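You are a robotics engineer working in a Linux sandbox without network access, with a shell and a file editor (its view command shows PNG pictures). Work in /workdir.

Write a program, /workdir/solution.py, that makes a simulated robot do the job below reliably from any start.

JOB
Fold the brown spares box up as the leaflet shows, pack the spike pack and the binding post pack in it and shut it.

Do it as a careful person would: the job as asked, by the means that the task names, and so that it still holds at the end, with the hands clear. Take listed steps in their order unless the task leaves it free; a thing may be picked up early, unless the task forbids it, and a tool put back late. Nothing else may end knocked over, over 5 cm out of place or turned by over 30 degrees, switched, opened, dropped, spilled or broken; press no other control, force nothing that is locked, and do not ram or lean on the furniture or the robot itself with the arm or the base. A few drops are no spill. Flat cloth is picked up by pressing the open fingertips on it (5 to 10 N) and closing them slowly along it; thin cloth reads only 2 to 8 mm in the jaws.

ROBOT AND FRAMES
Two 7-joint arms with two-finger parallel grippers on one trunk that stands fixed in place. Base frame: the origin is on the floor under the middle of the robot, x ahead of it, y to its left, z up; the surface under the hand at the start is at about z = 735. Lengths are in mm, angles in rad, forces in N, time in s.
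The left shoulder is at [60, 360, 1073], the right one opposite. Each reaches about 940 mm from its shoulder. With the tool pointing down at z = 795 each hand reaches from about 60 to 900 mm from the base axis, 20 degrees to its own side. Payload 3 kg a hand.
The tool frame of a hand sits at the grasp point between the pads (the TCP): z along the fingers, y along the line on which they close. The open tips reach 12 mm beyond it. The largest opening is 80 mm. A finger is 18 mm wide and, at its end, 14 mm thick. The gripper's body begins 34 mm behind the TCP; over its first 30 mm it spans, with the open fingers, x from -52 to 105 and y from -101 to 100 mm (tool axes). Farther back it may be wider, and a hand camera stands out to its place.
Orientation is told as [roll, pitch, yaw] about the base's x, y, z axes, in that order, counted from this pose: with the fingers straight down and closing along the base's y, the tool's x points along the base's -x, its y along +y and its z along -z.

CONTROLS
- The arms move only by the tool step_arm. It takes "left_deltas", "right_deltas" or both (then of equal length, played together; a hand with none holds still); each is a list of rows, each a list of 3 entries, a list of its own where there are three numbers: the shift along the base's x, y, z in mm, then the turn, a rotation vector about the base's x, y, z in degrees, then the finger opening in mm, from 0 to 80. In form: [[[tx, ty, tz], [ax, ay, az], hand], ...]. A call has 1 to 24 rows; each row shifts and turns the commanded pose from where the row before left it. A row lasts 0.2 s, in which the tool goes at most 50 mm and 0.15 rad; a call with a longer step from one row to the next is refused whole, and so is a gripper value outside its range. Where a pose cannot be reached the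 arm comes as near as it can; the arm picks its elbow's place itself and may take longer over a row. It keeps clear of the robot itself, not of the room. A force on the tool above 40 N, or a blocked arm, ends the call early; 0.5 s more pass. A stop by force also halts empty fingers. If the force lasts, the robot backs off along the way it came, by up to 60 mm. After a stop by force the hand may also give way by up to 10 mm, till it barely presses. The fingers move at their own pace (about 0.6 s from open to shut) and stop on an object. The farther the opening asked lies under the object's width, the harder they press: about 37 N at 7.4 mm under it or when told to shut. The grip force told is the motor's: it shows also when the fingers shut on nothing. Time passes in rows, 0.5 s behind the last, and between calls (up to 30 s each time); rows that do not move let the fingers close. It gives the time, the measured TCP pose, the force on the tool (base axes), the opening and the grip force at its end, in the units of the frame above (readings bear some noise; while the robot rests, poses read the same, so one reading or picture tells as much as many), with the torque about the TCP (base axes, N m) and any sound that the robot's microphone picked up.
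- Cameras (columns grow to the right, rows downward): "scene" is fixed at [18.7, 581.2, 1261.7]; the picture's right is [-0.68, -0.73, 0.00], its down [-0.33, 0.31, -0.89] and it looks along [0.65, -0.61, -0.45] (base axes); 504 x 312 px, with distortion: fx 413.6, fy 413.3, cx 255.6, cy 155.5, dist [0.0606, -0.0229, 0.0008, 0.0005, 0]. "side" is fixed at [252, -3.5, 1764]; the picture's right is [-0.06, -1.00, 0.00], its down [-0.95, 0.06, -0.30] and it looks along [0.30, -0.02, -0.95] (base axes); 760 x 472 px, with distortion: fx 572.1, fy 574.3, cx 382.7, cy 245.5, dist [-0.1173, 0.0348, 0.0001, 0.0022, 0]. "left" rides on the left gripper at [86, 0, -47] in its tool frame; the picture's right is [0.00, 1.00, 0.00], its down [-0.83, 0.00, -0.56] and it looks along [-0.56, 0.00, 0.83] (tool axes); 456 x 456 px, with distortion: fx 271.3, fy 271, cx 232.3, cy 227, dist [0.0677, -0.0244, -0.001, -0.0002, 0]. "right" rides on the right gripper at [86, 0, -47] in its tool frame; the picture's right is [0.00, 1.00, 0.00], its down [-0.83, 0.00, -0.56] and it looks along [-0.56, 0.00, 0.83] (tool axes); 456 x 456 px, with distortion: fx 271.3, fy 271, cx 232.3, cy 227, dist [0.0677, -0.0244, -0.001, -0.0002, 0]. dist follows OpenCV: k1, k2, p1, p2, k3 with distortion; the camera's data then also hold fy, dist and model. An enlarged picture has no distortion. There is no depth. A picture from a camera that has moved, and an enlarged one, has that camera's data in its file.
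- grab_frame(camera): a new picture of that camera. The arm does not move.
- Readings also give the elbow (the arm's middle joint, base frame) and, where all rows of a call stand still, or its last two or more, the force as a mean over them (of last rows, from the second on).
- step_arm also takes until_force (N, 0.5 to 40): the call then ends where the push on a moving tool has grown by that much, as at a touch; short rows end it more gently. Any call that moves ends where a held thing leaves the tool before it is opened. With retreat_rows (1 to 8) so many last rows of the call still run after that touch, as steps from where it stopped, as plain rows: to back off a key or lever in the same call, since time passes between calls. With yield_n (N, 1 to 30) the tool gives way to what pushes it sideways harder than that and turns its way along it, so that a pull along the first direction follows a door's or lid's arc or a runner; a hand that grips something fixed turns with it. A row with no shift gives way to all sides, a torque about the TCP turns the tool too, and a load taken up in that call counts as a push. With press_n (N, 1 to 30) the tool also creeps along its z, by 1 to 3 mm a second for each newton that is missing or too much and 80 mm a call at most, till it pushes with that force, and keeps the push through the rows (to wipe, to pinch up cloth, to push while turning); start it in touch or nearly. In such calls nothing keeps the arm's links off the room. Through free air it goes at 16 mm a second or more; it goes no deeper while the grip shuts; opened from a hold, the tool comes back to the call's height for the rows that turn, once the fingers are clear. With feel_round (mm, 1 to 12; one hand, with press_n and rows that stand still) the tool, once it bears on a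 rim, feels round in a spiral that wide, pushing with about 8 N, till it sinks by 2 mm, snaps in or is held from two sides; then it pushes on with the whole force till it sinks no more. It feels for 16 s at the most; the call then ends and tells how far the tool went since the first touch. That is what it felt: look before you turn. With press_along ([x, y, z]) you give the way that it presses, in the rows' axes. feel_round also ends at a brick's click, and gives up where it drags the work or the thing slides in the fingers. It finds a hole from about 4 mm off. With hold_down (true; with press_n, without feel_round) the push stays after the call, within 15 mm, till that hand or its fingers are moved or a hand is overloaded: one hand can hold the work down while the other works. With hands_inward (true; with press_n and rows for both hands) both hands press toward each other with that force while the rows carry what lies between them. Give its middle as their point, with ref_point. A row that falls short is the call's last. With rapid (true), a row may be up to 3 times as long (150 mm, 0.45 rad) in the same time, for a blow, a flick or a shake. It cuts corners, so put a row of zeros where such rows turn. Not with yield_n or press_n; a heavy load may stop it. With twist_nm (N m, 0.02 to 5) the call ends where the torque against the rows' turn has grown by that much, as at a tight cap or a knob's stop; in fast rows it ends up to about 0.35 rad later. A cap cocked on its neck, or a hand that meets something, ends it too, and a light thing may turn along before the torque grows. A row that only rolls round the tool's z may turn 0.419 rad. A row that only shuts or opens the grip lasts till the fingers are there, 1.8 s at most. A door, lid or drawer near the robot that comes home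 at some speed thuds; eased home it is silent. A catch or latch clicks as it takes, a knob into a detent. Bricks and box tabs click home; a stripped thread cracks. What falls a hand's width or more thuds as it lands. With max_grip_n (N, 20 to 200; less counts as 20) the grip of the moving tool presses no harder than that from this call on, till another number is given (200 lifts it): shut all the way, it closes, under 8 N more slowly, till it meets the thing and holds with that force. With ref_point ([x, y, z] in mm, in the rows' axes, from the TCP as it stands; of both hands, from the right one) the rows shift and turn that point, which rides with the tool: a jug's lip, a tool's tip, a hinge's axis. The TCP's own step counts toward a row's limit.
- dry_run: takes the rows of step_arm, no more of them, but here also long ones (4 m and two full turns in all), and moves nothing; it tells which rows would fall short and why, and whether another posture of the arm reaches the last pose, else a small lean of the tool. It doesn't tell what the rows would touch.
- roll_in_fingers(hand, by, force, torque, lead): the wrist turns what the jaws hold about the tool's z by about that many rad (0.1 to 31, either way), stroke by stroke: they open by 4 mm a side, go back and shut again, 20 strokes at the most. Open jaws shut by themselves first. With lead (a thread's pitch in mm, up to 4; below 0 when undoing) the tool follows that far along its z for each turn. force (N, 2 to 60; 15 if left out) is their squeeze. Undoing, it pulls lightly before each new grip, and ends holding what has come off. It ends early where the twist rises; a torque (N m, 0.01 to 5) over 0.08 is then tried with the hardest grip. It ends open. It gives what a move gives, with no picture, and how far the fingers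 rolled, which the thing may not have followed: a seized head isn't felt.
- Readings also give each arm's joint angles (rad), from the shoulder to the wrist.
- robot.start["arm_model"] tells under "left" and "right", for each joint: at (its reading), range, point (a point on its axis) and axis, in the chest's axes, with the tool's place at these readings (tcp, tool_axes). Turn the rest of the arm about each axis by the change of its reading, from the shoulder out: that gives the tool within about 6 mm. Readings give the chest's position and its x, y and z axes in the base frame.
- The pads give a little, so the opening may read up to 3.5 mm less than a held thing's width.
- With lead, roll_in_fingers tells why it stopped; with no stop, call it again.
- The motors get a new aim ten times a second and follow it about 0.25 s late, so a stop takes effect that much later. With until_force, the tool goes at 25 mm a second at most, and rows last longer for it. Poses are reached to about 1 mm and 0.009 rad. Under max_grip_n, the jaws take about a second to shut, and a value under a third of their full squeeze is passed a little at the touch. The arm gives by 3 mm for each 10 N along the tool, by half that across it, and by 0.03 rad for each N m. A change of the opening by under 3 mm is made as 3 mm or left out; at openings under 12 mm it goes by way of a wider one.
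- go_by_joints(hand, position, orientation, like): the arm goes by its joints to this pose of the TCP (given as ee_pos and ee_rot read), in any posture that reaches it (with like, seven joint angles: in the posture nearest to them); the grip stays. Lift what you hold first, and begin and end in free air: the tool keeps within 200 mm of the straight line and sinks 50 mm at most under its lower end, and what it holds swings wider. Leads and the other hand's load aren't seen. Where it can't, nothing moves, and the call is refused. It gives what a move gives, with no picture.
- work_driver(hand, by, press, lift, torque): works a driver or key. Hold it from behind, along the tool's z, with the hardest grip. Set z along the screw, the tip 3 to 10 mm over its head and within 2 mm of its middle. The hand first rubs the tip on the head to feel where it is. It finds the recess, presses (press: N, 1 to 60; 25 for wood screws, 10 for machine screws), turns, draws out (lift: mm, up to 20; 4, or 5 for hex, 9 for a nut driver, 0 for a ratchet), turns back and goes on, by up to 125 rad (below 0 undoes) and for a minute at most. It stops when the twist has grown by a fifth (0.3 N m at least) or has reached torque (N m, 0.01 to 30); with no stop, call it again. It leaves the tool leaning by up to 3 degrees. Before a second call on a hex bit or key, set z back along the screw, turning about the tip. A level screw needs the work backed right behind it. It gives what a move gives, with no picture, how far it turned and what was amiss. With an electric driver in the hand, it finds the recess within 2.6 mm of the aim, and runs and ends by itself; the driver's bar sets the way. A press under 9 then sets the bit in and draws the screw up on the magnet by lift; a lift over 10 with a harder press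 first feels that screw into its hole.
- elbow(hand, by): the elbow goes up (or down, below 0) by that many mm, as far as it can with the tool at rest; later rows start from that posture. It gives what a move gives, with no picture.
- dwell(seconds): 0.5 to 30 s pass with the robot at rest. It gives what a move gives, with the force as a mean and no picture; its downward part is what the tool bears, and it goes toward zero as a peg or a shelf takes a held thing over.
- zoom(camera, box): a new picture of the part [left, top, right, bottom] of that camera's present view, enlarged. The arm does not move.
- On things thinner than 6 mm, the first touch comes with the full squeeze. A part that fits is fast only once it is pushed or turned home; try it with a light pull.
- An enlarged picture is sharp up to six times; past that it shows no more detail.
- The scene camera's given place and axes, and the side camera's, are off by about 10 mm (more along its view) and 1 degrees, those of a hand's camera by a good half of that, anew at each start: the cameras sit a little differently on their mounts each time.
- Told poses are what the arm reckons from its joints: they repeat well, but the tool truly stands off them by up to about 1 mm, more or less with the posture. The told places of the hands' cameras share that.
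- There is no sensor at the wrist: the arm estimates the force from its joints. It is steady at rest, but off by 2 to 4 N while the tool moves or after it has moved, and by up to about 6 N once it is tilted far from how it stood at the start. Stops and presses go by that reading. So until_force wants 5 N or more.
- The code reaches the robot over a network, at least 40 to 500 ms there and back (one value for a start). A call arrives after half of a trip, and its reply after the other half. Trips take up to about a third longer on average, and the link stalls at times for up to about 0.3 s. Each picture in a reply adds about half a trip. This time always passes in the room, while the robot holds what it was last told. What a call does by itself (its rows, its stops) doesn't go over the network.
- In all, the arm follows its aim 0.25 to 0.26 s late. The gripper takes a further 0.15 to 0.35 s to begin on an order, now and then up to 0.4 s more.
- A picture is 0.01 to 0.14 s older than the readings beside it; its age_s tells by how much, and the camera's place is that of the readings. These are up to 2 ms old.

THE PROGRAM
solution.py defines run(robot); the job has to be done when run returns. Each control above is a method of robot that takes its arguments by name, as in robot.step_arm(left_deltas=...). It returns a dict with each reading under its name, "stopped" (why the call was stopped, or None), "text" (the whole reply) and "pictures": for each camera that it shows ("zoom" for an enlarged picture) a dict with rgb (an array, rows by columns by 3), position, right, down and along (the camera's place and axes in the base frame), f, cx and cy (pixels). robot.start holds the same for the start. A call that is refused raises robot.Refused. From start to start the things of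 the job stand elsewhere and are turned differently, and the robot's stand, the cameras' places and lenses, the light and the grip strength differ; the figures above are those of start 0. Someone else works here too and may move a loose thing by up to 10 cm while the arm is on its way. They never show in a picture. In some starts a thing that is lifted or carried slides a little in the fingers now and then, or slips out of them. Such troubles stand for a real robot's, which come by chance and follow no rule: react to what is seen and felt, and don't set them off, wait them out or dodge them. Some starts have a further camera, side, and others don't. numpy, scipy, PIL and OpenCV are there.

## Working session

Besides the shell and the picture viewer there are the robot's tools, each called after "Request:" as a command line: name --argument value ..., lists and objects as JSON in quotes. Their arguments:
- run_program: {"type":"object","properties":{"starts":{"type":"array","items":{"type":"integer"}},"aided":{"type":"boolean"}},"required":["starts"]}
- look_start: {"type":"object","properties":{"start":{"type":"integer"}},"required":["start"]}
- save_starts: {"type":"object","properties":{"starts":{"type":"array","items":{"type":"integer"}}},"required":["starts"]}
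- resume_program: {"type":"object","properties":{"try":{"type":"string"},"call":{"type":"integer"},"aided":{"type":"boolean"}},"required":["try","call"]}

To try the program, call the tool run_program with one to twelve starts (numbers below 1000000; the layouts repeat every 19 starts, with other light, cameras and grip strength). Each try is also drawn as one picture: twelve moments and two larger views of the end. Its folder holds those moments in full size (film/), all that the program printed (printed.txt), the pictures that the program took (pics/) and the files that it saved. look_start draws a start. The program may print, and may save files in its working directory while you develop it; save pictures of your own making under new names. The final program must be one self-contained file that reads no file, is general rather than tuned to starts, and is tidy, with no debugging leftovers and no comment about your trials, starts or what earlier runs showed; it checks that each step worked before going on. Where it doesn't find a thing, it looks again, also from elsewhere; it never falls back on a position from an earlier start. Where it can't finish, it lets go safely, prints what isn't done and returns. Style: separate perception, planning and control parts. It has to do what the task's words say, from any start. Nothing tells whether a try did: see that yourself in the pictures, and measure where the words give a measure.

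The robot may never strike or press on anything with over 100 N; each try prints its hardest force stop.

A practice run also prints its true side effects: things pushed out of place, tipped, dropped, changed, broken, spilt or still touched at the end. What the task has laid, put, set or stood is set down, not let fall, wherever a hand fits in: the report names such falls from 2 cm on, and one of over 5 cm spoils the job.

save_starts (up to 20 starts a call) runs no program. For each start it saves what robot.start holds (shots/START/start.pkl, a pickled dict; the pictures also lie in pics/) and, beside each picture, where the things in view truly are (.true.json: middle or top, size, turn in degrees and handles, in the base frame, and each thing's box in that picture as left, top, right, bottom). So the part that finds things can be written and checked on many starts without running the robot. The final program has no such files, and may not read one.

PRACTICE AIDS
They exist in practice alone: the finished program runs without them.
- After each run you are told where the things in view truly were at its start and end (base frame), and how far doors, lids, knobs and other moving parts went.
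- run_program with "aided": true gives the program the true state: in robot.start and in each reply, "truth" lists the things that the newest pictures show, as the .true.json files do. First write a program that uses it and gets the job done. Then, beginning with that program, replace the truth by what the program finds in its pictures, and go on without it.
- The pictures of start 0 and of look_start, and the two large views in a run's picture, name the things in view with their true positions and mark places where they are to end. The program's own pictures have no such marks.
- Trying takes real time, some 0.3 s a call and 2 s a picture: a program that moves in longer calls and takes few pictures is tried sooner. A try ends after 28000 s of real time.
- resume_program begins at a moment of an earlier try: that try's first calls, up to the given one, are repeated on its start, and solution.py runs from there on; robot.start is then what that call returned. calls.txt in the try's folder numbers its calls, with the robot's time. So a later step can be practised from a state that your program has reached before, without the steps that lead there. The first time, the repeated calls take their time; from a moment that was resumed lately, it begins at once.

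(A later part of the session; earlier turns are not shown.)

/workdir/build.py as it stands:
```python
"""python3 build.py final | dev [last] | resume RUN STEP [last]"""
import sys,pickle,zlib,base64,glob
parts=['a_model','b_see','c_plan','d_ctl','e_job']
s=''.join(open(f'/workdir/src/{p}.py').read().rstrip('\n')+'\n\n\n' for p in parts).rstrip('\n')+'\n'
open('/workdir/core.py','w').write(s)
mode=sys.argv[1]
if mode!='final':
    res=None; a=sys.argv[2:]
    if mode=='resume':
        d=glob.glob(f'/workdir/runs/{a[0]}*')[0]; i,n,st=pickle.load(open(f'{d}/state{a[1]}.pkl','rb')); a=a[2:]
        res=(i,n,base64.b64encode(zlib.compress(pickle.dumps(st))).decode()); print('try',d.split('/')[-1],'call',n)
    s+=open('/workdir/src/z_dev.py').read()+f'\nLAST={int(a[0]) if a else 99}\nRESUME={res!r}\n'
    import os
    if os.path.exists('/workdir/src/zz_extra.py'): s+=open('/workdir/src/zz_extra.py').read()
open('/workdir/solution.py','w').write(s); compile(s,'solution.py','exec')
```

```bash
cd /workdir; cat src/b_see.py
```

```text
# ======================================================================== perception

MAP_CELL = 4.0
MAP_X = np.arange(200.0, 1000.0, MAP_CELL)
MAP_Y = np.arange(-720.0, 620.0, MAP_CELL)


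def hand_solids(opening, with_camera):
    """Boxes that cover a hand and its wrist, in the tool frame."""
    half = opening / 2
    solids = [cuboid((-33, 33), (-103, 103), (-115, -33)), cuboid((-54, -24), (-22, 22), (-80, -41)),
              cuboid((-62, 62), (-62, 62), (-330, -115))]
    for sign in (1, -1):
        solids += [cuboid((-12, 12), (sign * (half - 2), sign * (half + 18)), (-8, TIP + 2)),
                   cuboid((-13, 13), (sign * (half - 2), sign * (half + 30)), (-35, -8))]
    return solids + ([cuboid((30, 108), (-24, 24), (-115, -31))] if with_camera else [])


class Camera:
    """What is learned about a hand camera: the error of its mount, the colour of grey in it and how warm card looks."""

    def __init__(self):
        self.mount = np.zeros(6)
        self.cast = None
        self.card_tone = 0.55

    def learn_cast(self, views):
        """The bench is the least warm of the large plain areas."""
        tones = np.vstack([view.tones[view.clear & (view.rgb[..., 1] > 50)] for view in views])
        plain = tones[np.abs(tones[:, 1]) < 0.3]
        self.cast = np.percentile(plain, 8, axis=0)
        for _ in range(3):
            self.cast = np.median(plain[np.abs(plain[:, 1] - self.cast[1]) < 0.06], axis=0)

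    def learn_colours(self, views, box_solids):
        self.learn_cast(views)
        tones = np.concatenate([view.tones[view.clear & view.draw(box_solids), 1] for view in views])
        if len(tones):
            self.card_tone = float(np.clip(np.median(tones) - self.cast[1], 0.4, 0.65))
        for view in views:
            view.classify()


class View:
    """One picture of a hand camera, freed of distortion and split into colours."""

    def __init__(self, camera, picture, robot_solids):
        self.camera = camera
        self.focal = vec(picture['f'], picture.get('fy', picture['f']))
        self.centre = vec(picture['cx'], picture['cy'])
        self.told_position = np.asarray(picture['position'], float)
        self.told_axes = np.column_stack([picture['right'], picture['down'], picture['along']])
        self.shape = picture['rgb'].shape[:2]
        matrix = vec((self.focal[0], 0, self.centre[0]), (0, self.focal[1], self.centre[1]), (0, 0, 1))
        maps = cv2.initUndistortRectifyMap(matrix, np.asarray(picture.get('dist', np.zeros(5)), float), None,
                                           matrix, self.shape[::-1], cv2.CV_32FC1)
        self.rgb = cv2.remap(picture['rgb'].astype(np.float32), *maps, cv2.INTER_LINEAR)
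        logs = np.log(cv2.GaussianBlur(self.rgb, (0, 0), 0.7) + 4)
        self.tones = logs[..., :1] - logs[..., 1:]
        inside = (maps[0] > 1) & (maps[0] < self.shape[1] - 2) & (maps[1] > 1) & (maps[1] < self.shape[0] - 2)
        self.clear = inside & ~self.draw(robot_solids)
        if camera.cast is None:
            camera.learn_cast([self])
        self.classify()

    def classify(self):
        redness, tone = np.moveaxis(self.tones - self.camera.cast, 2, 0)
        self.warmth = self.rgb[..., 0] - self.rgb[..., 2] * math.exp(self.camera.cast[1])
        self.card = (tone > 0.71 * self.camera.card_tone) & (redness < np.minimum(0.6 * tone + 0.1, 1.0))
        self.bench = (np.abs(tone) < 0.15) & (np.abs(redness) < 0.1) & self.clear
        self.pack = {'binding post pack': (redness > np.clip(0.7 * tone, 0.45, 1.1)) & self.clear,
                     'spike pack': (redness < -0.3) & (tone < 0.3 + redness / 2) & self.clear}

    def pose(self, mount=None):
        mount = self.camera.mount if mount is None else mount
        return (self.told_position + self.told_axes @ mount[:3],
                self.told_axes @ cv2.Rodrigues(np.radians(mount[3:]))[0])

    def local(self, points, mount=None):
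        position, axes = self.pose(mount)
        return (points - position) @ axes

    def pixels(self, local):
        return self.centre + self.focal * local[..., :2] / np.maximum(local[..., 2:], 1.0)

    def project(self, points, mount=None):
        return self.pixels(self.local(points, mount))

    def on_level(self, pixels, z):
        """Where the rays through these pixels meet a level plane."""
        position, axes = self.pose()
        rays = np.column_stack([(pixels - self.centre) / self.focal, np.ones(len(pixels))]) @ axes.T
        return position + rays * ((z - position[2]) / np.minimum(rays[:, 2:], -1e-3))

    def draw(self, solids, near=8.0):
        """The pixels that these convex solids cover."""
        mask = np.zeros(self.shape, np.uint8)
        for solid in solids:
            local = self.local(solid)
            front, behind = local[local[:, 2] > near], local[local[:, 2] <= near]
            if len(front) == 0:
                continue
            cuts = [a + (b - a) * (near - a[2]) / (b[2] - a[2]) for a in front for b in behind]
            pixels = self.pixels(np.vstack([front] + cuts))
            cv2.fillConvexPoly(mask, cv2.convexHull(np.round(pixels * 16).astype(np.int32)), 1, shift=4)
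        return mask > 0

    @staticmethod
    def sample(image, pixels):
        pixels = pixels.astype(np.float32)
        return cv2.remap(image.astype(np.float32), pixels[..., 0], pixels[..., 1], cv2.INTER_LINEAR)

    def from_above(self, mask):
        """A mask laid onto the map of the bench; rows go along x."""
        cells = np.stack(np.meshgrid(MAP_X, MAP_Y, [BENCH_Z], indexing='ij'), axis=-1)[:, :, 0]
        local = self.local(cells)
        return (self.sample(mask, self.pixels(local)) > 0.5) & (local[..., 2] > 20)


Matches = namedtuple('Matches', 'view which normal pixel expected')


def match_outline(view, place, folds, reach):
    """Find the edge of the card near each point of the outline that the model shows in this view."""
    which = np.arange(len(RIM_POINT))
    axes, shifts = rim_frames(place, folds, which)
    points = turned(axes, RIM_POINT) + shifts
    sight = view.pose()[0] - points
    cut, face = turned(axes, RIM_CUT), turned(axes, RIM_FACE)
    local = view.local(points)
    pixel = view.pixels(local)
    tangent = view.project(points + turned(axes, RIM_ALONG)) - pixel
    length = np.linalg.norm(tangent, axis=1) + 1e-9
    normal = np.column_stack([tangent[:, 1], -tangent[:, 0]]) / length[:, None]
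    normal *= np.sign(np.sum(normal * (view.project(points + cut + face) - pixel), axis=1))[:, None]
    on_outline = (np.sum(sight * cut, axis=1) > 0) != (np.sum(sight * face, axis=1) > 0)
    keep = on_outline & (local[:, 2] > 30) & (length > 0.25) & np.all((pixel > 4) & (pixel < view.shape[0] - 5), axis=1)
    which, pixel, normal = which[keep], pixel[keep], normal[keep]
    if len(which) == 0:
        return Matches(view, which, normal, pixel, 0)

    def profile(image, steps):
        return view.sample(image, pixel[:, None] + normal[:, None] * np.asarray(steps, float)[:, None])

    covered = view.draw(panel_solids(place, folds))
    keep = ((profile(covered, (2, 3, 4, 5)).max(axis=1) < 0.5) & (profile(covered, (-3, -2)).min(axis=1) > 0.5)
            & (profile(view.clear, (-4, 0, 4)).min(axis=1) > 0.9))
    steps = np.arange(-reach - 3, reach + 4)
    card, warmth, clear = (profile(image, steps) for image in (view.card, view.warmth, view.clear))
    at = np.arange(3, len(steps) - 3)
    is_edge = ((card[:, at - 2] > 0.5) & (card[:, at - 3] > 0.5) & (card[:, at + 2] < 0.5) & (card[:, at + 3] < 0.5)
               & (clear[:, at + 3] > 0.9))
    drop = np.where(is_edge, warmth[:, at - 1] - warmth[:, at + 1], 0) / (1 + (steps[at] / (1.5 * reach)) ** 2)
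    best = at[drop.argmax(axis=1)]
    window = np.take_along_axis(warmth, best[:, None] + np.arange(-3, 4), axis=1)
    inner, outer = window[:, :2].mean(axis=1), window[:, -2:].mean(axis=1)
    share = np.clip((window[:, 2:5] - outer[:, None]) / np.maximum(inner - outer, 1)[:, None], -0.1, 1.1)
    offset = steps[best] + share.sum(axis=1) - 1.5
    found = keep & (drop.max(axis=1) > 0) & (inner - outer > 6)
    return Matches(view, which[found], normal[found], (pixel + normal * offset[:, None])[found], int(keep.sum()))


class BoxEstimate:
    """The place of the box and the angles of its creases, kept up to date from pictures."""

    def __init__(self):
        self.place = None
        self.folds = dict.fromkeys(PANELS, 0.0)
        self.doubt = dict.fromkeys(PANELS, 0.0)

    def solids(self):
        return list(panel_solids(self.place, self.folds))

    def expect(self, name, angle, doubt=3.0):
        self.folds[name], self.doubt[name] = angle, doubt

    def trust(self, doubt):
        """The creases folded so far have been measured and will stay much as they are."""
        self.doubt = {name: min(old, doubt) for name, old in self.doubt.items()}

    def fit(self, views, reaches=(14, 7, 4, 3), cameras=()):
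        """Fit the place, the folded creases and the mounts of these cameras to the outline; tell the share that fits."""
        loose = [name for name in PANELS if self.doubt[name] > 0]
        prior = vec(*self.place, *[self.folds[name] for name in loose], *[0] * 6 * len(cameras))
        spread = vec(30, 30, 10, *[self.doubt[name] for name in loose], *(6, 6, 8, 0.8, 0.8, 0.8) * len(cameras))
        state = np.concatenate([prior[:3 + len(loose)]] + [camera.mount for camera in cameras])

        def unpack(x):
            mounts = dict(zip(cameras, x[3 + len(loose):].reshape(-1, 6)))
            return Place(*x[:3]), {**self.folds, **dict(zip(loose, x[3:]))}, mounts

        def misses(x):
            place, folds, mounts = unpack(x)
            return np.concatenate([np.sum(m.normal * (m.view.project(rim_points(place, folds, m.which),
                                                                     mounts.get(m.view.camera)) - m.pixel), axis=1)
                                   for m in matches])

        for reach in reaches:
            matches = [match_outline(view, *unpack(state)[:2], reach) for view in views]
            if sum(len(m.which) for m in matches) < 25:
                return 0.0
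            for scale in (reach / 2, reach / 4, reach / 6):
                miss = misses(state)
                slopes = np.column_stack([(misses(state + 0.01 * e) - miss) / 0.01 for e in np.eye(len(state))])
                weighted = slopes.T / (1 + (miss / scale) ** 2)
                state = state - np.linalg.solve(weighted @ slopes + np.diag(spread ** -2.0),
                                                weighted @ miss + (state - prior) / spread ** 2)
            for camera, mount in unpack(state)[2].items():
                camera.mount = mount
        self.place, self.folds, _ = unpack(state)
        return float(np.sum(np.abs(misses(state)) < 1.2) / max(sum(m.expected for m in matches), 60))

    def search(self, views, yaws):
        """Set the place to where the model's outline best covers the card seen anywhere on the bench."""
        card = np.any([view.from_above(view.card & view.clear) for view in views], axis=0)
        other = np.any([view.from_above(~view.card & view.clear) for view in views], axis=0)
        seen = np.where(other, -1, card).astype(np.float32)
        eye = np.mean([view.pose()[0] for view in views], axis=0)
        here = self.place or Place(eye[0], eye[1], 0)
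        half, best = 105, -np.inf
        for yaw in yaws:
            shape = np.zeros((2 * half + 1,) * 2, np.uint8)
            for solid in panel_solids(here._replace(yaw=yaw), self.folds):
                shadow = eye + (solid - eye) * (eye[2] - BENCH_Z) / np.maximum(eye[2] - solid[:, 2:], 30)
                cells = (shadow - here.origin)[:, 1::-1] / MAP_CELL + half
                cv2.fillConvexPoly(shape, cv2.convexHull(np.round(cells).astype(np.int32)), 1)
            pattern = 2.0 * shape - cv2.dilate(shape, np.ones((13, 13), np.uint8))
            score = cv2.filter2D(seen, -1, pattern.astype(np.float32), borderType=cv2.BORDER_CONSTANT)
            if score.max() > best:
                best = score.max()
                i, j = np.unravel_index(score.argmax(), score.shape)
                self.place = Place(MAP_X[i], MAP_Y[j], yaw)

    def mismatch(self, views, folds):
        """How many pixels disagree with the model at these crease angles."""
        solids = list(panel_solids(self.place, {**self.folds, **folds}))
        return sum(np.count_nonzero((view.draw(solids) != view.card) & view.clear) for view in views)

    def choose(self, views, options):
        """Take that set of crease angles which explains the pictures best."""
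        self.folds.update(min(options, key=lambda folds: self.mismatch(views, folds)))


Sighting = namedtuple('Sighting', 'place miss')


def find_pack(view, name, floor=0.0):
    """Where a pack lies flat, this high over the bench, and by how many mm its outline misses; None if not seen."""
    length, width, height = PACK_SIZE[name]
    corners = cuboid((-length / 2, length / 2), (-width / 2, width / 2), (floor, floor + height))
    directions = vec(*[(cos(a), sin(a)) for a in range(0, 360, 10)]).T
    mask = cv2.morphologyEx(view.pack[name].astype(np.uint8), cv2.MORPH_OPEN, np.ones((2, 2), np.uint8), anchor=(0, 0))
    mask &= view.pack[name]
    gap = int(view.focal[0] * 16 / (view.pose()[0][2] - BENCH_Z)) | 1
    count, labels = cv2.connectedComponents(cv2.dilate(mask, np.ones((gap, gap), np.uint8)))
    found = []
    for label in range(1, count):
        pixels = np.argwhere((labels == label) & (mask > 0))[:, ::-1].astype(float)
        if len(pixels) < 80:
            continue
        reach = (pixels @ directions).max(axis=0)
        x, y, _ = view.on_level(pixels.mean(axis=0, keepdims=True), BENCH_Z + floor + height)[0]

        def misses(place):
            return (view.project(Place(*place).to_base(corners)) @ directions).max(axis=0) - reach

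        fit = min((least_squares(misses, (x, y, yaw), loss='soft_l1') for yaw in (0, 45, 90, 135)),
                  key=lambda result: result.cost)
        place = Place(*fit.x[:2], wrap(fit.x[2], 180))
        miss = np.mean(np.abs(fit.fun)) * math.dist(view.pose()[0], place.origin) / view.focal[0]
        covered = view.draw([place.to_base(corners)])
        if miss < 7.5 and np.mean(mask[covered]) > 0.35 and np.mean(view.clear[covered]) > 0.97:
            found.append(Sighting(place, float(miss)))
    return min(found, key=lambda item: item.miss, default=None)


class Bench:
    """The front edge of the bench, and the things on it that are neither the box nor a pack."""

    def __init__(self, views, box_solids):
        bare = np.any([view.from_above(view.bench) for view in views], axis=0)
        seen = np.any([view.from_above(view.clear & ~view.card) for view in views], axis=0)
        middle = np.abs(MAP_Y) < 400
        share = bare[:, middle].sum(axis=1) / np.maximum(seen[:, middle].sum(axis=1), 30)
        span = 12
        rises = [share[i:i + span].mean() - share[max(i - span, 0):i].mean() for i in range(1, len(share) - span)]
        self.edge = float(MAP_X[1 + int(np.argmax(rises))] - MAP_CELL / 2)
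        covered = np.zeros_like(bare)
        for view in views:
            known = view.draw(box_solids) | np.any(list(view.pack.values()), axis=0)
            known = cv2.dilate(known.astype(np.uint8), np.ones((21, 21), np.uint8)) > 0
            covered |= view.from_above(view.clear & ~view.bench & ~known)
        things = covered & ~bare & (MAP_X > self.edge + 20)[:, None]
        things = cv2.morphologyEx(things.astype(np.uint8), cv2.MORPH_OPEN, np.ones((4, 4), np.uint8))
        self.distance = cv2.distanceTransform(1 - things, cv2.DIST_L2, 5) * MAP_CELL

    def room(self, points):
        """How far each of these points is from the nearest thing."""
        cells = np.round((points - (MAP_X[0], MAP_Y[0])) / MAP_CELL).astype(int)
        return self.distance[tuple(np.clip(cells, 0, np.array(self.distance.shape) - 1).T)]
```

```bash
cd /workdir; python3 build.py dev && cp -r src src_087
```

```text
(no output)
```

Request:
run_program --starts '[270,271,281,289,290,300,267,268,269,273,275,279]' --aided true

```text
start 270: the program ran to its end; ended at 731 s after 415 calls; force stops 1, the hardest at 40 N; side effects: none; picture: runs/087_start270/film.png
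truly, at the start (base frame, mm): brown spares box middle [514.0, -275.0, 736.0], turned 151.0 degrees; spike pack middle [533.0, 135.0, 746.0], turned -153.0 degrees; brown spares box inside top [513.0, -277.0, 738.0], turned 151.0 degrees; binding post pack middle [560.0, 38.0, 746.0], turned 142.0 degrees; brown spares box back wall middle [459.0, -374.0, 736.0], turned to -0.0 degrees (shut 90.0, open 0.0); brown spares box right back ear middle [357.0, -317.0, 736.0], turned to 0.0 degrees (shut 90.0, open 0.0); brown spares box lid middle [408.0, -467.0, 736.0], turned to 0.0 degrees (shut 90.0, open 0.0); brown spares box right lid wing middle [313.0, -419.0, 736.0], turned to 0.0 degrees (shut 90.0, open 0.0); brown spares box right side middle [411.0, -219.0, 736.0], turned to 0.0 degrees (shut 90.0, open 0.0); brown spares box left back ear middle [562.0, -430.0, 736.0], turned to 0.0 degrees (shut 90.0, open 0.0); brown spares box left lid wing middle [500.0, -522.0, 736.0], turned to 0.0 degrees (shut 90.0, open 0.0); brown spares box lid flap middle [358.0, -557.0, 736.0], turned to 0.0 degrees (shut 90.0, open 0.0); brown spares box left side middle [616.0, -332.0, 736.0], turned to 0.0 degrees (shut 90.0, open 0.0); brown spares box right front ear middle [466.0, -120.0, 736.0], turned to -0.0 degrees (shut 90.0, open 0.0); brown spares box front wall middle [568.0, -177.0, 736.0], turned to -0.0 degrees (shut 90.0, open 0.0); brown spares box wall top middle [582.0, -152.0, 736.0], turned to -0.0 degrees (shut 90.0, open 0.0)
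truly, at the end (base frame, mm): brown spares box middle [520.0, -246.0, 736.0], turned -176.0 degrees; spike pack middle [533.0, 135.0, 746.0], turned -153.0 degrees; brown spares box inside top [520.0, -247.0, 738.0], turned -176.0 degrees; binding post pack middle [609.0, 45.0, 746.0], turned -179.0 degrees; brown spares box inner wall middle [509.0, -106.0, 799.0], turned to 1.5 degrees (shut 90.0, open 0.0); brown spares box wall top middle [510.0, -121.0, 776.0], turned to 10.3 degrees (shut 90.0, open 0.0); brown spares box front wall middle [512.0, -141.0, 755.0], turned to 45.0 degrees (shut 90.0, open 0.0); brown spares box left front ear middle [577.0, -156.0, 764.0], turned to 86.3 degrees (shut 90.0, open 0.0); brown spares box right front ear middle [451.0, -166.0, 762.0], turned to 87.5 degrees (shut 90.0, open 0.0); brown spares box lid middle [536.0, -464.0, 737.0], turned to -0.1 degrees (shut 90.0, open 0.0); brown spares box lid flap middle [544.0, -567.0, 737.0], turned to 0.0 degrees (shut 90.0, open 0.0); brown spares box right lid wing middle [430.0, -476.0, 737.0], turned to 0.3 degrees (shut 90.0, open 0.0); brown spares box left lid wing middle [643.0, -460.0, 737.0], turned to 0.1 degrees (shut 90.0, open 0.0); brown spares box left side middle [612.0, -239.0, 762.0], turned to 86.1 degrees (shut 90.0, open 0.0); brown spares box right side middle [429.0, -253.0, 762.0], turned to 90.7 degrees (shut 90.0, open 0.0); brown spares box back wall middle [528.0, -358.0, 737.0], turned to 0.1 degrees (shut 90.0, open 0.0)
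truly, parts that move: brown spares box back wall turns from 90 (shut) to 0 (open) degrees: -0 at the start, -1.3 to 0.2 on the way, 0.1 at the end; brown spares box right back ear turns from 90 (shut) to 0 (open) degrees: 0 at the start, -72.3 to 150.9 on the way, 85.8 at the end; brown spares box lid turns from 90 (shut) to 0 (open) degrees: 0 at the start, -0.6 to 0.4 on the way, -0.1 at the end; brown spares box right lid wing turns from 90 (shut) to 0 (open) degrees: 0 at the start, 0 to 0.3 on the way, 0.3 at the end; brown spares box right side turns from 90 (shut) to 0 (open) degrees: 0 at the start, 0 to 160.5 on the way, 90.7 at the end; brown spares box left back ear turns from 90 (shut) to 0 (open) degrees: 0 at the start, -61.6 to 148.2 on the way, 87.5 at the end; brown spares box left lid wing turns from 90 (shut) to 0 (open) degrees: 0 at the start, 0 to 0.1 on the way, 0.1 at the end; brown spares box lid flap turns from 90 (shut) to 0 (open) degrees: 0 at the start, 0 to 0 on the way, 0 at the end
laying out: stopped in row 11 (right hand): the force on the tool passed its limit at 40 N (the readings are from after the stop); the commanded pose is now the measured one
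locking the front wall: the arm does not get there
locking the front wall: the arm does not get there
locking the front wall: the box is not where and how it was expected
locking the front wall: the box is not where and how it was expected
locking the front wall: the box is not where and how it was expected
locking the front wall: the box is not where and how it was expected
locking the front wall: the box is not where and how it was expected
locking the front wall: the box is not where and how it was expected
locking the front wall: the box is not where and how it was expected
locking the front wall: the box is not where and how it was expected
locking the front wall: the box is not where and how it was expected
locking the front wall: the box is not where and how it was expected
FAILED in 4 roll the front wall over and lock its tabs: locking the front wall: no success in 12 tries

start 271: the program ran to its end; ended at 430 s after 201 calls; force stops 1, the hardest at 44 N; side effects: none; picture: runs/087_start271/film.png
truly, at the start (base frame, mm): brown spares box middle [476.0, -204.0, 736.0], turned -170.0 degrees; spike pack middle [511.0, 76.0, 746.0], turned 121.0 degrees; brown spares box inside top [476.0, -205.0, 738.0], turned -170.0 degrees; binding post pack middle [389.0, 77.0, 746.0], turned 69.0 degrees; cherry diffuser block middle [605.0, 395.0, 775.0], turned -86.0 degrees; brown spares box left back ear middle [611.0, -293.0, 736.0], turned to 0.0 degrees (shut 90.0, open 0.0); brown spares box left lid wing middle [621.0, -403.0, 736.0], turned to 0.0 degrees (shut 90.0, open 0.0); leaflet middle [823.0, -444.0, 868.0], turned -91.0 degrees; oak diffuser block middle [480.0, 395.0, 760.0], turned -85.0 degrees; brown spares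 box back wall middle [496.0, -314.0, 736.0], turned to -0.0 degrees (shut 90.0, open 0.0); brown spares box left side middle [591.0, -183.0, 736.0], turned to 0.0 degrees (shut 90.0, open 0.0); brown spares box lid middle [515.0, -419.0, 736.0], turned to 0.0 degrees (shut 90.0, open 0.0); leaflet middle [811.0, 0.0, 868.0], turned 90.0 degrees; walnut diffuser block middle [605.0, 475.0, 765.0], turned -89.0 degrees; oak diffuser block middle [480.0, 475.0, 780.0], turned -90.0 degrees; brown spares box lid flap middle [534.0, -520.0, 736.0], turned to 0.0 degrees (shut 90.0, open 0.0)
truly, at the end (base frame, mm): brown spares box middle [508.0, -204.0, 737.0], turned -177.0 degrees; spike pack middle [510.0, 80.0, 746.0], turned -180.0 degrees; brown spares box inside top [508.0, -205.0, 738.0], turned -177.0 degrees; binding post pack middle [391.0, 80.0, 746.0], turned -180.0 degrees; brown spares box right back ear middle [449.0, -290.0, 762.0], turned to 88.8 degrees (shut 90.0, open 0.0); brown spares box left front ear middle [568.0, -115.0, 764.0], turned to 84.9 degrees (shut 90.0, open 0.0); brown spares box right side middle [417.0, -208.0, 762.0], turned to 90.0 degrees (shut 90.0, open 0.0); brown spares box left side middle [601.0, -199.0, 762.0], turned to 86.9 degrees (shut 90.0, open 0.0); brown spares box inner wall middle [502.0, -70.0, 804.0], turned to 0.9 degrees (shut 90.0, open 0.0); brown spares box wall top middle [503.0, -82.0, 778.0], turned to 16.9 degrees (shut 90.0, open 0.0); brown spares box front wall middle [503.0, -100.0, 756.0], turned to 48.0 degrees (shut 90.0, open 0.0); brown spares box right front ear middle [442.0, -122.0, 762.0], turned to 87.1 degrees (shut 90.0, open 0.0); brown spares box left back ear middle [576.0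, -285.0, 763.0], turned to 87.6 degrees (shut 90.0, open 0.0); brown spares box back wall middle [513.0, -316.0, 737.0], turned to -0.0 degrees (shut 90.0, open 0.0); brown spares box right lid wing middle [411.0, -431.0, 737.0], turned to 0.1 degrees (shut 90.0, open 0.0); brown spares box lid middle [518.0, -423.0, 736.0], turned to 0.0 degrees (shut 90.0, open 0.0)
truly, parts that move: brown spares box left back ear turns from 90 (shut) to 0 (open) degrees: 0 at the start, -65.3 to 147.9 on the way, 87.6 at the end; brown spares box left lid wing turns from 90 (shut) to 0 (open) degrees: 0 at the start, 0 to 0 on the way, 0 at the end; brown spares box back wall turns from 90 (shut) to 0 (open) degrees: -0 at the start, -0.7 to 0.2 on the way, -0 at the end; brown spares box left side turns from 90 (shut) to 0 (open) degrees: 0 at the start, 0 to 158.7 on the way, 86.9 at the end; brown spares box lid turns from 90 (shut) to 0 (open) degrees: 0 at the start, -0.2 to 0.4 on the way, 0 at the end; brown spares box lid flap turns from 90 (shut) to 0 (open) degrees: 0 at the start, 0 to 0 on the way, 0 at the end; brown spares box right side turns from 90 (shut) to 0 (open) degrees: 0 at the start, 0 to 160.6 on the way, 90 at the end; brown spares box right back ear turns from 90 (shut) to 0 (open) degrees: 0 at the start, -72.8 to 149.7 on the way, 88.8 at the end
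locking the front wall: the arm does not get there
FAILED in 4 roll the front wall over and lock its tabs: stopped in row 3 (right hand): the force on the tool passed its limit at 44 N (the readings are from after the stop) (hand on the other arm); th

start 281: the program ran to its end; ended at 807 s after 390 calls; force stops 0; side effects: none; picture: runs/087_start281/film.png
truly, at the start (base frame, mm): brown spares box middle [550.0, -196.0, 736.0], turned 175.0 degrees; spike pack middle [649.0, 53.0, 746.0], turned -62.0 degrees; brown spares box inside top [550.0, -198.0, 738.0], turned 175.0 degrees; binding post pack middle [498.0, 145.0, 746.0], turned -2.0 degrees; brown spares box inner wall middle [566.0, -27.0, 736.0], turned to -0.0 degrees (shut 90.0, open 0.0); brown spares box lid middle [529.0, -414.0, 736.0], turned to 0.0 degrees (shut 90.0, open 0.0); brown spares box left lid wing middle [635.0, -428.0, 736.0], turned to 0.0 degrees (shut 90.0, open 0.0); brown spares box wall top middle [563.0, -56.0, 736.0], turned to -0.0 degrees (shut 90.0, open 0.0); brown spares box back wall middle [539.0, -308.0, 736.0], turned to -0.0 degrees (shut 90.0, open 0.0); brown spares box left back ear middle [656.0, -318.0, 736.0], turned to 0.0 degrees (shut 90.0, open 0.0); brown spares box front wall middle [561.0, -84.0, 736.0], turned to -0.0 degrees (shut 90.0, open 0.0); brown spares box lid flap middle [520.0, -516.0, 736.0], turned to 0.0 degrees (shut 90.0, open 0.0); brown spares box right lid wing middle [423.0, -408.0, 736.0], turned to 0.0 degrees (shut 90.0, open 0.0); brown spares box right front ear middle [444.0, -73.0, 736.0], turned to -0.0 degrees (shut 90.0, open 0.0); leaflet middle [818.0, -463.0, 868.0], turned -89.0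 degrees; leaflet middle [811.0, 0.0, 868.0], turned 90.0 degrees
truly, at the end (base frame, mm): brown spares box middle [514.0, -114.0, 736.0], turned 179.0 degrees; spike pack middle [546.0, -97.0, 749.0], turned -92.0 degrees; brown spares box inside top [514.0, -116.0, 738.0], turned 179.0 degrees; binding post pack middle [482.0, -147.0, 749.0], turned -91.0 degrees; brown spares box right front ear middle [454.0, -30.0, 762.0], turned to 89.6 degrees (shut 90.0, open 0.0); brown spares box wall top middle [516.0, -31.0, 788.0], turned to 88.3 degrees (shut 90.0, open 0.0); brown spares box right side middle [422.0, -112.0, 762.0], turned to 90.3 degrees (shut 90.0, open 0.0); brown spares box right lid wing middle [426.0, -117.0, 764.0], turned to 88.3 degrees (shut 90.0, open 0.0); brown spares box front wall middle [516.0, -28.0, 762.0], turned to 89.4 degrees (shut 90.0, open 0.0); brown spares box inner wall middle [516.0, -35.0, 763.0], turned to 90.9 degrees (shut 90.0, open 0.0); brown spares box lid flap middle [515.0, -39.0, 760.0], turned to 85.1 degrees (shut 90.0, open 0.0); brown spares box lid middle [514.0, -122.0, 784.0], turned to 94.6 degrees (shut 90.0, open 0.0); brown spares box left front ear middle [578.0, -33.0, 762.0], turned to 89.6 degrees (shut 90.0, open 0.0); brown spares box back wall middle [512.0, -202.0, 762.0], turned to 87.7 degrees (shut 90.0, open 0.0); brown spares box left lid wing middle [600.0, -121.0, 764.0], turned to 92.5 degrees (shut 90.0, open 0.0); brown spares box left side middle [605.0, -117.0, 762.0], turned to 90.0 degrees (shut 90.0, open 0.0)
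truly, parts that move: brown spares box inner wall turns from 90 (shut) to 0 (open) degrees: -0 at the start, -0.4 to 109.7 on the way, 90.9 at the end; brown spares box lid turns from 90 (shut) to 0 (open) degrees: 0 at the start, -1 to 94.6 on the way, 94.6 at the end; brown spares box left lid wing turns from 90 (shut) to 0 (open) degrees: 0 at the start, 0 to 164.3 on the way, 92.5 at the end; brown spares box wall top turns from 90 (shut) to 0 (open) degrees: -0 at the start, -0.4 to 98.3 on the way, 88.3 at the end; brown spares box back wall turns from 90 (shut) to 0 (open) degrees: -0 at the start, -1 to 91.2 on the way, 87.7 at the end; brown spares box left back ear turns from 90 (shut) to 0 (open) degrees: 0 at the start, -67 to 147.6 on the way, 89.5 at the end; brown spares box front wall turns from 90 (shut) to 0 (open) degrees: -0 at the start, -0.1 to 90.6 on the way, 89.4 at the end; brown spares box lid flap turns from 90 (shut) to 0 (open) degrees: 0 at the start, 0 to 115.2 on the way, 85.1 at the end
DONE 803.8

start 289: the program ran to its end; ended at 1093 s after 477 calls; force stops 5, the hardest at 40 N; side effects: none; picture: runs/087_start289/film.png
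truly, at the start (base frame, mm): brown spares box middle [514.0, -275.0, 736.0], turned 151.0 degrees; spike pack middle [533.0, 135.0, 746.0], turned -153.0 degrees; brown spares box inside top [513.0, -277.0, 738.0], turned 151.0 degrees; binding post pack middle [560.0, 38.0, 746.0], turned 142.0 degrees; brown spares box back wall middle [459.0, -374.0, 736.0], turned to -0.0 degrees (shut 90.0, open 0.0); brown spares box left back ear middle [562.0, -430.0, 736.0], turned to 0.0 degrees (shut 90.0, open 0.0); brown spares box lid middle [408.0, -467.0, 736.0], turned to 0.0 degrees (shut 90.0, open 0.0); brown spares box left lid wing middle [500.0, -522.0, 736.0], turned to 0.0 degrees (shut 90.0, open 0.0); brown spares box left side middle [616.0, -332.0, 736.0], turned to 0.0 degrees (shut 90.0, open 0.0); brown spares box right back ear middle [357.0, -317.0, 736.0], turned to 0.0 degrees (shut 90.0, open 0.0); cherry diffuser block middle [605.0, 345.0, 775.0], turned -86.0 degrees; brown spares box right lid wing middle [313.0, -419.0, 736.0], turned to 0.0 degrees (shut 90.0, open 0.0); leaflet middle [811.0, -50.0, 868.0], turned 90.0 degrees; brown spares box right side middle [411.0, -219.0, 736.0], turned to 0.0 degrees (shut 90.0, open 0.0); brown spares box lid flap middle [358.0, -557.0, 736.0], turned to 0.0 degrees (shut 90.0, open 0.0); brown spares box inner wall middle [596.0, -127.0, 736.0], turned to -0.0 degrees (shut 90.0, open 0.0)
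truly, at the end (base frame, mm): brown spares box middle [512.0, -120.0, 736.0], turned 179.0 degrees; spike pack middle [543.0, -103.0, 749.0], turned 89.0 degrees; brown spares box inside top [512.0, -122.0, 738.0], turned 179.0 degrees; binding post pack middle [479.0, -152.0, 749.0], turned 88.0 degrees; brown spares box right front ear middle [452.0, -35.0, 762.0], turned to 89.6 degrees (shut 90.0, open 0.0); brown spares box wall top middle [514.0, -37.0, 788.0], turned to 85.8 degrees (shut 90.0, open 0.0); brown spares box right side middle [420.0, -118.0, 762.0], turned to 90.0 degrees (shut 90.0, open 0.0); brown spares box right lid wing middle [427.0, -123.0, 764.0], turned to 97.6 degrees (shut 90.0, open 0.0); brown spares box front wall middle [514.0, -33.0, 762.0], turned to 89.5 degrees (shut 90.0, open 0.0); brown spares box inner wall middle [514.0, -41.0, 763.0], turned to 93.4 degrees (shut 90.0, open 0.0); brown spares box lid flap middle [514.0, -45.0, 760.0], turned to 85.2 degrees (shut 90.0, open 0.0); brown spares box lid middle [512.0, -127.0, 784.0], turned to 94.6 degrees (shut 90.0, open 0.0); brown spares box left front ear middle [576.0, -38.0, 762.0], turned to 89.6 degrees (shut 90.0, open 0.0); brown spares box right back ear middle [447.0, -202.0, 762.0], turned to 89.5 degrees (shut 90.0, open 0.0); brown spares box back wall middle [510.0, -208.0, 762.0], turned to 87.7 degrees (shut 90.0, open 0.0); brown spares box left side middle [603.0, -122.0, 762.0], turned to 89.8 degrees (shut 90.0, open 0.0)
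truly, parts that move: brown spares box back wall turns from 90 (shut) to 0 (open) degrees: -0 at the start, -0.7 to 91.2 on the way, 87.7 at the end; brown spares box left back ear turns from 90 (shut) to 0 (open) degrees: 0 at the start, -63 to 150.8 on the way, 89.5 at the end; brown spares box lid turns from 90 (shut) to 0 (open) degrees: 0 at the start, -1.2 to 94.6 on the way, 94.6 at the end; brown spares box left lid wing turns from 90 (shut) to 0 (open) degrees: 0 at the start, 0 to 161.2 on the way, 88 at the end; brown spares box left side turns from 90 (shut) to 0 (open) degrees: 0 at the start, 0 to 158 on the way, 89.8 at the end; brown spares box right back ear turns from 90 (shut) to 0 (open) degrees: 0 at the start, -66.6 to 149 on the way, 89.5 at the end; brown spares box right lid wing turns from 90 (shut) to 0 (open) degrees: 0 at the start, 0 to 165.7 on the way, 97.6 at the end; brown spares box right side turns from 90 (shut) to 0 (open) degrees: 0 at the start, 0 to 158.8 on the way, 90 at the end
laying out: stopped in row 16 (right hand): the force on the tool passed its limit at 40 N (the readings are from after the stop); the commanded pose is now the measured one
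laying out: stopped in row 5 (right hand): the force on the tool passed its limit at 40 N (the readings are from after the stop); the commanded pose is now the measured one
laying out: stopped in row 22 (right hand): the force on the tool passed its limit at 40 N (the readings are from after the stop); the commanded pose is now the measured one
laying out: stopped in row 10 (right hand): the force on the tool passed its limit at 40 N (the readings are from after the stop); the commanded pose is now the measured one
laying out: stopped in row 12 (right hand): the force on the tool passed its limit at 40 N (the readings are from after the stop); the commanded pose is now the measured one
DONE 1088.3

start 290: the program ran to its end; ended at 419 s after 168 calls; force stops 1, the hardest at 40 N; side effects: none; picture: runs/087_start290/film.png
truly, at the start (base frame, mm): brown spares box middle [476.0, -203.0, 736.0], turned -170.0 degrees; spike pack middle [511.0, 77.0, 746.0], turned 121.0 degrees; brown spares box inside top [476.0, -205.0, 738.0], turned -170.0 degrees; binding post pack middle [389.0, 77.0, 746.0], turned 69.0 degrees; brown spares box back wall middle [496.0, -314.0, 736.0], turned to -0.0 degrees (shut 90.0, open 0.0); brown spares box left back ear middle [611.0, -292.0, 736.0], turned to 0.0 degrees (shut 90.0, open 0.0); brown spares box left side middle [591.0, -182.0, 736.0], turned to 0.0 degrees (shut 90.0, open 0.0); brown spares box lid middle [515.0, -419.0, 736.0], turned to 0.0 degrees (shut 90.0, open 0.0); brown spares box left lid wing middle [621.0, -403.0, 736.0], turned to 0.0 degrees (shut 90.0, open 0.0); brown spares box right back ear middle [381.0, -334.0, 736.0], turned to 0.0 degrees (shut 90.0, open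 0.0); brown spares box right side middle [361.0, -225.0, 736.0], turned to 0.0 degrees (shut 90.0, open 0.0); brown spares box right lid wing middle [411.0, -442.0, 736.0], turned to 0.0 degrees (shut 90.0, open 0.0); cherry diffuser block middle [605.0, 395.0, 775.0], turned -86.0 degrees; brown spares box front wall middle [456.0, -93.0, 736.0], turned to -0.0 degrees (shut 90.0, open 0.0); brown spares box left front ear middle [571.0, -72.0, 736.0], turned to -0.0 degrees (shut 90.0, open 0.0); brown spares box lid flap middle [534.0, -520.0, 736.0], turned to 0.0 degrees (shut 90.0, open 0.0)
truly, at the end (base frame, mm): brown spares box middle [513.0, -205.0, 736.0], turned -178.0 degrees; spike pack middle [511.0, 77.0, 746.0], turned 121.0 degrees; brown spares box inside top [513.0, -207.0, 738.0], turned -178.0 degrees; binding post pack middle [389.0, 77.0, 746.0], turned 69.0 degrees; brown spares box right back ear middle [453.0, -291.0, 762.0], turned to 88.4 degrees (shut 90.0, open 0.0); brown spares box right side middle [422.0, -208.0, 762.0], turned to 89.8 degrees (shut 90.0, open 0.0); brown spares box left front ear middle [575.0, -117.0, 764.0], turned to 84.6 degrees (shut 90.0, open 0.0); brown spares box left side middle [607.0, -202.0, 762.0], turned to 85.9 degrees (shut 90.0, open 0.0); brown spares box inner wall middle [510.0, -72.0, 804.0], turned to 1.0 degrees (shut 90.0, open 0.0); brown spares box wall top middle [510.0, -84.0, 778.0], turned to 17.0 degrees (shut 90.0, open 0.0); brown spares box front wall middle [510.0, -102.0, 756.0], turned to 48.8 degrees (shut 90.0, open 0.0); brown spares box right front ear middle [449.0, -122.0, 762.0], turned to 87.2 degrees (shut 90.0, open 0.0); brown spares box left back ear middle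 [581.0, -287.0, 764.0], turned to 88.4 degrees (shut 90.0, open 0.0); brown spares box back wall middle [517.0, -317.0, 736.0], turned to 0.0 degrees (shut 90.0, open 0.0); brown spares box right lid wing middle [413.0, -431.0, 737.0], turned to 0.1 degrees (shut 90.0, open 0.0); brown spares box lid middle [520.0, -424.0, 736.0], turned to -0.0 degrees (shut 90.0, open 0.0)
truly, parts that move: brown spares box back wall turns from 90 (shut) to 0 (open) degrees: -0 at the start, -0.9 to 0.2 on the way, 0 at the end; brown spares box left back ear turns from 90 (shut) to 0 (open) degrees: 0 at the start, -41.5 to 149 on the way, 88.4 at the end; brown spares box left side turns from 90 (shut) to 0 (open) degrees: 0 at the start, 0 to 151.7 on the way, 85.9 at the end; brown spares box lid turns from 90 (shut) to 0 (open) degrees: 0 at the start, -0.1 to 0.5 on the way, -0 at the end; brown spares box left lid wing turns from 90 (shut) to 0 (open) degrees: 0 at the start, 0 to 0 on the way, 0 at the end; brown spares box right back ear turns from 90 (shut) to 0 (open) degrees: 0 at the start, -72.1 to 150 on the way, 88.4 at the end; brown spares box right side turns from 90 (shut) to 0 (open) degrees: 0 at the start, 0 to 160.4 on the way, 89.8 at the end; brown spares box right lid wing turns from 90 (shut) to 0 (open) degrees: 0 at the start, 0 to 0.1 on the way, 0.1 at the end
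locking the front wall: the arm does not get there
FAILED in 4 roll the front wall over and lock its tabs: stopped in row 3 (right hand): the force on the tool passed its limit at 40 N (the readings are from after the stop); the commanded pose is now

start 300: the program ran to its end; ended at 940 s after 413 calls; force stops 1, the hardest at 40 N; side effects: none; picture: runs/087_start300/film.png
truly, at the start (base frame, mm): brown spares box middle [550.0, -196.0, 736.0], turned 175.0 degrees; spike pack middle [649.0, 53.0, 746.0], turned -62.0 degrees; brown spares box inside top [550.0, -198.0, 738.0], turned 175.0 degrees; binding post pack middle [498.0, 145.0, 746.0], turned -2.0 degrees; brown spares box inner wall middle [566.0, -27.0, 736.0], turned to -0.0 degrees (shut 90.0, open 0.0); brown spares box wall top middle [563.0, -56.0, 736.0], turned to -0.0 degrees (shut 90.0, open 0.0); brown spares box right front ear middle [444.0, -73.0, 736.0], turned to -0.0 degrees (shut 90.0, open 0.0); oak diffuser block middle [480.0, 395.0, 760.0], turned -85.0 degrees; brown spares box front wall middle [561.0, -84.0, 736.0], turned to -0.0 degrees (shut 90.0, open 0.0); cherry diffuser block middle [605.0, 395.0, 775.0], turned -86.0 degrees; brown spares box back wall middle [539.0, -308.0, 736.0], turned to -0.0 degrees (shut 90.0, open 0.0); brown spares box lid middle [529.0, -414.0, 736.0], turned to 0.0 degrees (shut 90.0, open 0.0); brown spares box left back ear middle [656.0, -318.0, 736.0], turned to 0.0 degrees (shut 90.0, open 0.0); brown spares box left lid wing middle [635.0, -428.0, 736.0], turned to 0.0 degrees (shut 90.0, open 0.0); leaflet middle [818.0, -463.0, 868.0], turned -89.0 degrees; brown spares box left front ear middle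 [677.0, -95.0, 736.0], turned to -0.0 degrees (shut 90.0, open 0.0)
truly, at the end (base frame, mm): brown spares box middle [510.0, -109.0, 736.0], turned 178.0 degrees; spike pack middle [543.0, -89.0, 749.0], turned -93.0 degrees; brown spares box inside top [510.0, -110.0, 738.0], turned 178.0 degrees; binding post pack middle [478.0, -139.0, 749.0], turned -92.0 degrees; brown spares box right front ear middle [451.0, -23.0, 762.0], turned to 89.6 degrees (shut 90.0, open 0.0); brown spares box wall top middle [513.0, -25.0, 788.0], turned to 88.7 degrees (shut 90.0, open 0.0); brown spares box right side middle [419.0, -105.0, 762.0], turned to 90.3 degrees (shut 90.0, open 0.0); brown spares box right lid wing middle [426.0, -110.0, 764.0], turned to 98.7 degrees (shut 90.0, open 0.0); brown spares box front wall middle [514.0, -22.0, 762.0], turned to 89.4 degrees (shut 90.0, open 0.0); brown spares box inner wall middle [513.0, -29.0, 763.0], turned to 90.5 degrees (shut 90.0, open 0.0); brown spares box lid flap middle [513.0, -34.0, 760.0], turned to 85.1 degrees (shut 90.0, open 0.0); brown spares box lid middle [510.0, -116.0, 784.0], turned to 94.6 degrees (shut 90.0, open 0.0); brown spares box left front ear middle [576.0, -28.0, 762.0], turned to 89.6 degrees (shut 90.0, open 0.0); brown spares box right back ear middle [444.0, -190.0, 762.0], turned to 89.5 degrees (shut 90.0, open 0.0); brown spares box back wall middle [506.0, -196.0, 762.0], turned to 87.7 degrees (shut 90.0, open 0.0); brown spares box left lid wing middle [595.0, -117.0, 764.0], turned to 94.0 degrees (shut 90.0, open 0.0)
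truly, parts that move: brown spares box inner wall turns from 90 (shut) to 0 (open) degrees: -0 at the start, -0.8 to 110.5 on the way, 90.5 at the end; brown spares box wall top turns from 90 (shut) to 0 (open) degrees: -0 at the start, -0.4 to 98.4 on the way, 88.7 at the end; brown spares box right front ear turns from 90 (shut) to 0 (open) degrees: -0 at the start, -72.2 to 144.1 on the way, 89.6 at the end; brown spares box front wall turns from 90 (shut) to 0 (open) degrees: -0 at the start, -0.1 to 90.6 on the way, 89.4 at the end; brown spares box back wall turns from 90 (shut) to 0 (open) degrees: -0 at the start, -0.7 to 91.2 on the way, 87.7 at the end; brown spares box lid turns from 90 (shut) to 0 (open) degrees: 0 at the start, -1.1 to 94.6 on the way, 94.6 at the end; brown spares box left back ear turns from 90 (shut) to 0 (open) degrees: 0 at the start, -53.5 to 151.6 on the way, 89.7 at the end; brown spares box left lid wing turns from 90 (shut) to 0 (open) degrees: 0 at the start, 0 to 162.5 on the way, 94 at the end
shutting the lid: stopped in row 13 (left hand): the force on the tool passed its limit at 40 N (the readings are from after the stop); the commanded pose is now the measured one
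DONE 936.5

start 267: the program ran to its end; ended at 1011 s after 481 calls; force stops 1, the hardest at 40 N; side effects: none; picture: runs/087_start267/film.png
truly, at the start (base frame, mm): brown spares box middle [686.0, -162.0, 736.0], turned 163.0 degrees; spike pack middle [844.0, 124.0, 746.0], turned -135.0 degrees; brown spares box inside top [685.0, -163.0, 738.0], turned 163.0 degrees; binding post pack middle [633.0, 112.0, 746.0], turned 3.0 degrees; brown spares box right back ear middle [541.0, -234.0, 736.0], turned to 0.0 degrees (shut 90.0, open 0.0); brown spares box right side middle [574.0, -127.0, 736.0], turned to 0.0 degrees (shut 90.0, open 0.0); brown spares box back wall middle [652.0, -269.0, 736.0], turned to -0.0 degrees (shut 90.0, open 0.0); oak diffuser block middle [680.0, 395.0, 760.0], turned -85.0 degrees; brown spares box right lid wing middle [517.0, -343.0, 736.0], turned to 0.0 degrees (shut 90.0, open 0.0); brown spares box lid middle [620.0, -371.0, 736.0], turned to 0.0 degrees (shut 90.0, open 0.0); oak diffuser block middle [680.0, 475.0, 780.0], turned -90.0 degrees; brown spares box right front ear middle [607.0, -20.0, 736.0], turned to -0.0 degrees (shut 90.0, open 0.0); brown spares box left back ear middle [764.0, -303.0, 736.0], turned to 0.0 degrees (shut 90.0, open 0.0); brown spares box front wall middle [719.0, -55.0, 736.0], turned to -0.0 degrees (shut 90.0, open 0.0); brown spares box left side middle [797.0, -197.0, 736.0], turned to 0.0 degrees (shut 90.0, open 0.0); brown spares box left lid wing middle [721.0, -406.0, 736.0], turned to 0.0 degrees (shut 90.0, open 0.0)
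truly, at the end (base frame, mm): brown spares box middle [625.0, -21.0, 736.0], turned 179.0 degrees; spike pack middle [657.0, -3.0, 749.0], turned 88.0 degrees; brown spares box inside top [625.0, -23.0, 738.0], turned 179.0 degrees; binding post pack middle [594.0, -52.0, 749.0], turned -92.0 degrees; brown spares box right front ear middle [565.0, 64.0, 762.0], turned to 89.6 degrees (shut 90.0, open 0.0); brown spares box wall top middle [627.0, 63.0, 788.0], turned to 83.9 degrees (shut 90.0, open 0.0); brown spares box right side middle [534.0, -19.0, 762.0], turned to 89.6 degrees (shut 90.0, open 0.0); brown spares box right lid wing middle [541.0, -23.0, 765.0], turned to 96.1 degrees (shut 90.0, open 0.0); brown spares box front wall middle [627.0, 66.0, 762.0], turned to 89.5 degrees (shut 90.0, open 0.0); brown spares box inner wall middle [627.0, 59.0, 763.0], turned to 95.3 degrees (shut 90.0, open 0.0); brown spares box lid flap middle [627.0, 54.0, 761.0], turned to 85.6 degrees (shut 90.0, open 0.0); brown spares box lid middle [625.0, -28.0, 785.0], turned to 94.2 degrees (shut 90.0, open 0.0); brown spares box left front ear middle [690.0, 61.0, 762.0], turned to 89.6 degrees (shut 90.0, open 0.0); brown spares box right back ear middle [561.0, -103.0, 762.0], turned to 89.4 degrees (shut 90.0, open 0.0); brown spares box back wall middle [624.0, -109.0, 762.0], turned to 87.7 degrees (shut 90.0, open 0.0); brown spares box left lid wing middle [712.0, -27.0, 765.0], turned to 91.0 degrees (shut 90.0, open 0.0)
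truly, parts that move: brown spares box right back ear turns from 90 (shut) to 0 (open) degrees: 0 at the start, -71.8 to 148 on the way, 89.4 at the end; brown spares box right side turns from 90 (shut) to 0 (open) degrees: 0 at the start, -0.7 to 160.3 on the way, 89.6 at the end; brown spares box back wall turns from 90 (shut) to 0 (open) degrees: -0 at the start, -1.1 to 91.2 on the way, 87.7 at the end; brown spares box right lid wing turns from 90 (shut) to 0 (open) degrees: 0 at the start, 0 to 168 on the way, 96.1 at the end; brown spares box lid turns from 90 (shut) to 0 (open) degrees: 0 at the start, -2.2 to 94.2 on the way, 94.2 at the end; brown spares box right front ear turns from 90 (shut) to 0 (open) degrees: -0 at the start, -71.5 to 147.4 on the way, 89.6 at the end; brown spares box left back ear turns from 90 (shut) to 0 (open) degrees: 0 at the start, -53.3 to 148.2 on the way, 89.5 at the end; brown spares box front wall turns from 90 (shut) to 0 (open) degrees: -0 at the start, -0.1 to 90.6 on the way, 89.5 at the end
folding the flap: stopped in row 15 (right hand): the force on the tool passed its limit at 40 N (the readings are from after the stop); the commanded pose is now the measured one
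DONE 1008.7

start 268: the program ran to its end; ended at 937 s after 465 calls; force stops 0; side effects: none; picture: runs/087_start268/film.png
truly, at the start (base frame, mm): brown spares box middle [517.0, -8.0, 736.0], turned 140.0 degrees; spike pack middle [630.0, 215.0, 746.0], turned -90.0 degrees; brown spares box inside top [516.0, -10.0, 738.0], turned 140.0 degrees; binding post pack middle [467.0, 288.0, 746.0], turned -109.0 degrees; brown spares box left side middle [607.0, -83.0, 736.0], turned to -0.0 degrees (shut 90.0, open 0.0); brown spares box left back ear middle [535.0, -169.0, 736.0], turned to 0.0 degrees (shut 90.0, open 0.0); brown spares box left front ear middle [679.0, 4.0, 736.0], turned to -0.0 degrees (shut 90.0, open 0.0); brown spares box back wall middle [445.0, -95.0, 736.0], turned to -0.0 degrees (shut 90.0, open 0.0); brown spares box front wall middle [588.0, 78.0, 736.0], turned to -0.0 degrees (shut 90.0, open 0.0); oak diffuser block middle [530.0, 495.0, 760.0], turned -85.0 degrees; brown spares box left lid wing middle [457.0, -248.0, 736.0], turned to 0.0 degrees (shut 90.0, open 0.0); brown spares box wall top middle [607.0, 100.0, 736.0], turned to -0.0 degrees (shut 90.0, open 0.0); cherry diffuser block middle [655.0, 495.0, 775.0], turned -86.0 degrees; oak diffuser block middle [530.0, 575.0, 780.0], turned -90.0 degrees; brown spares box inner wall middle [625.0, 122.0, 736.0], turned to -0.0 degrees (shut 90.0, open 0.0); brown spares box lid middle [377.0, -177.0, 736.0], turned to -0.0 degrees (shut 90.0, open 0.0)
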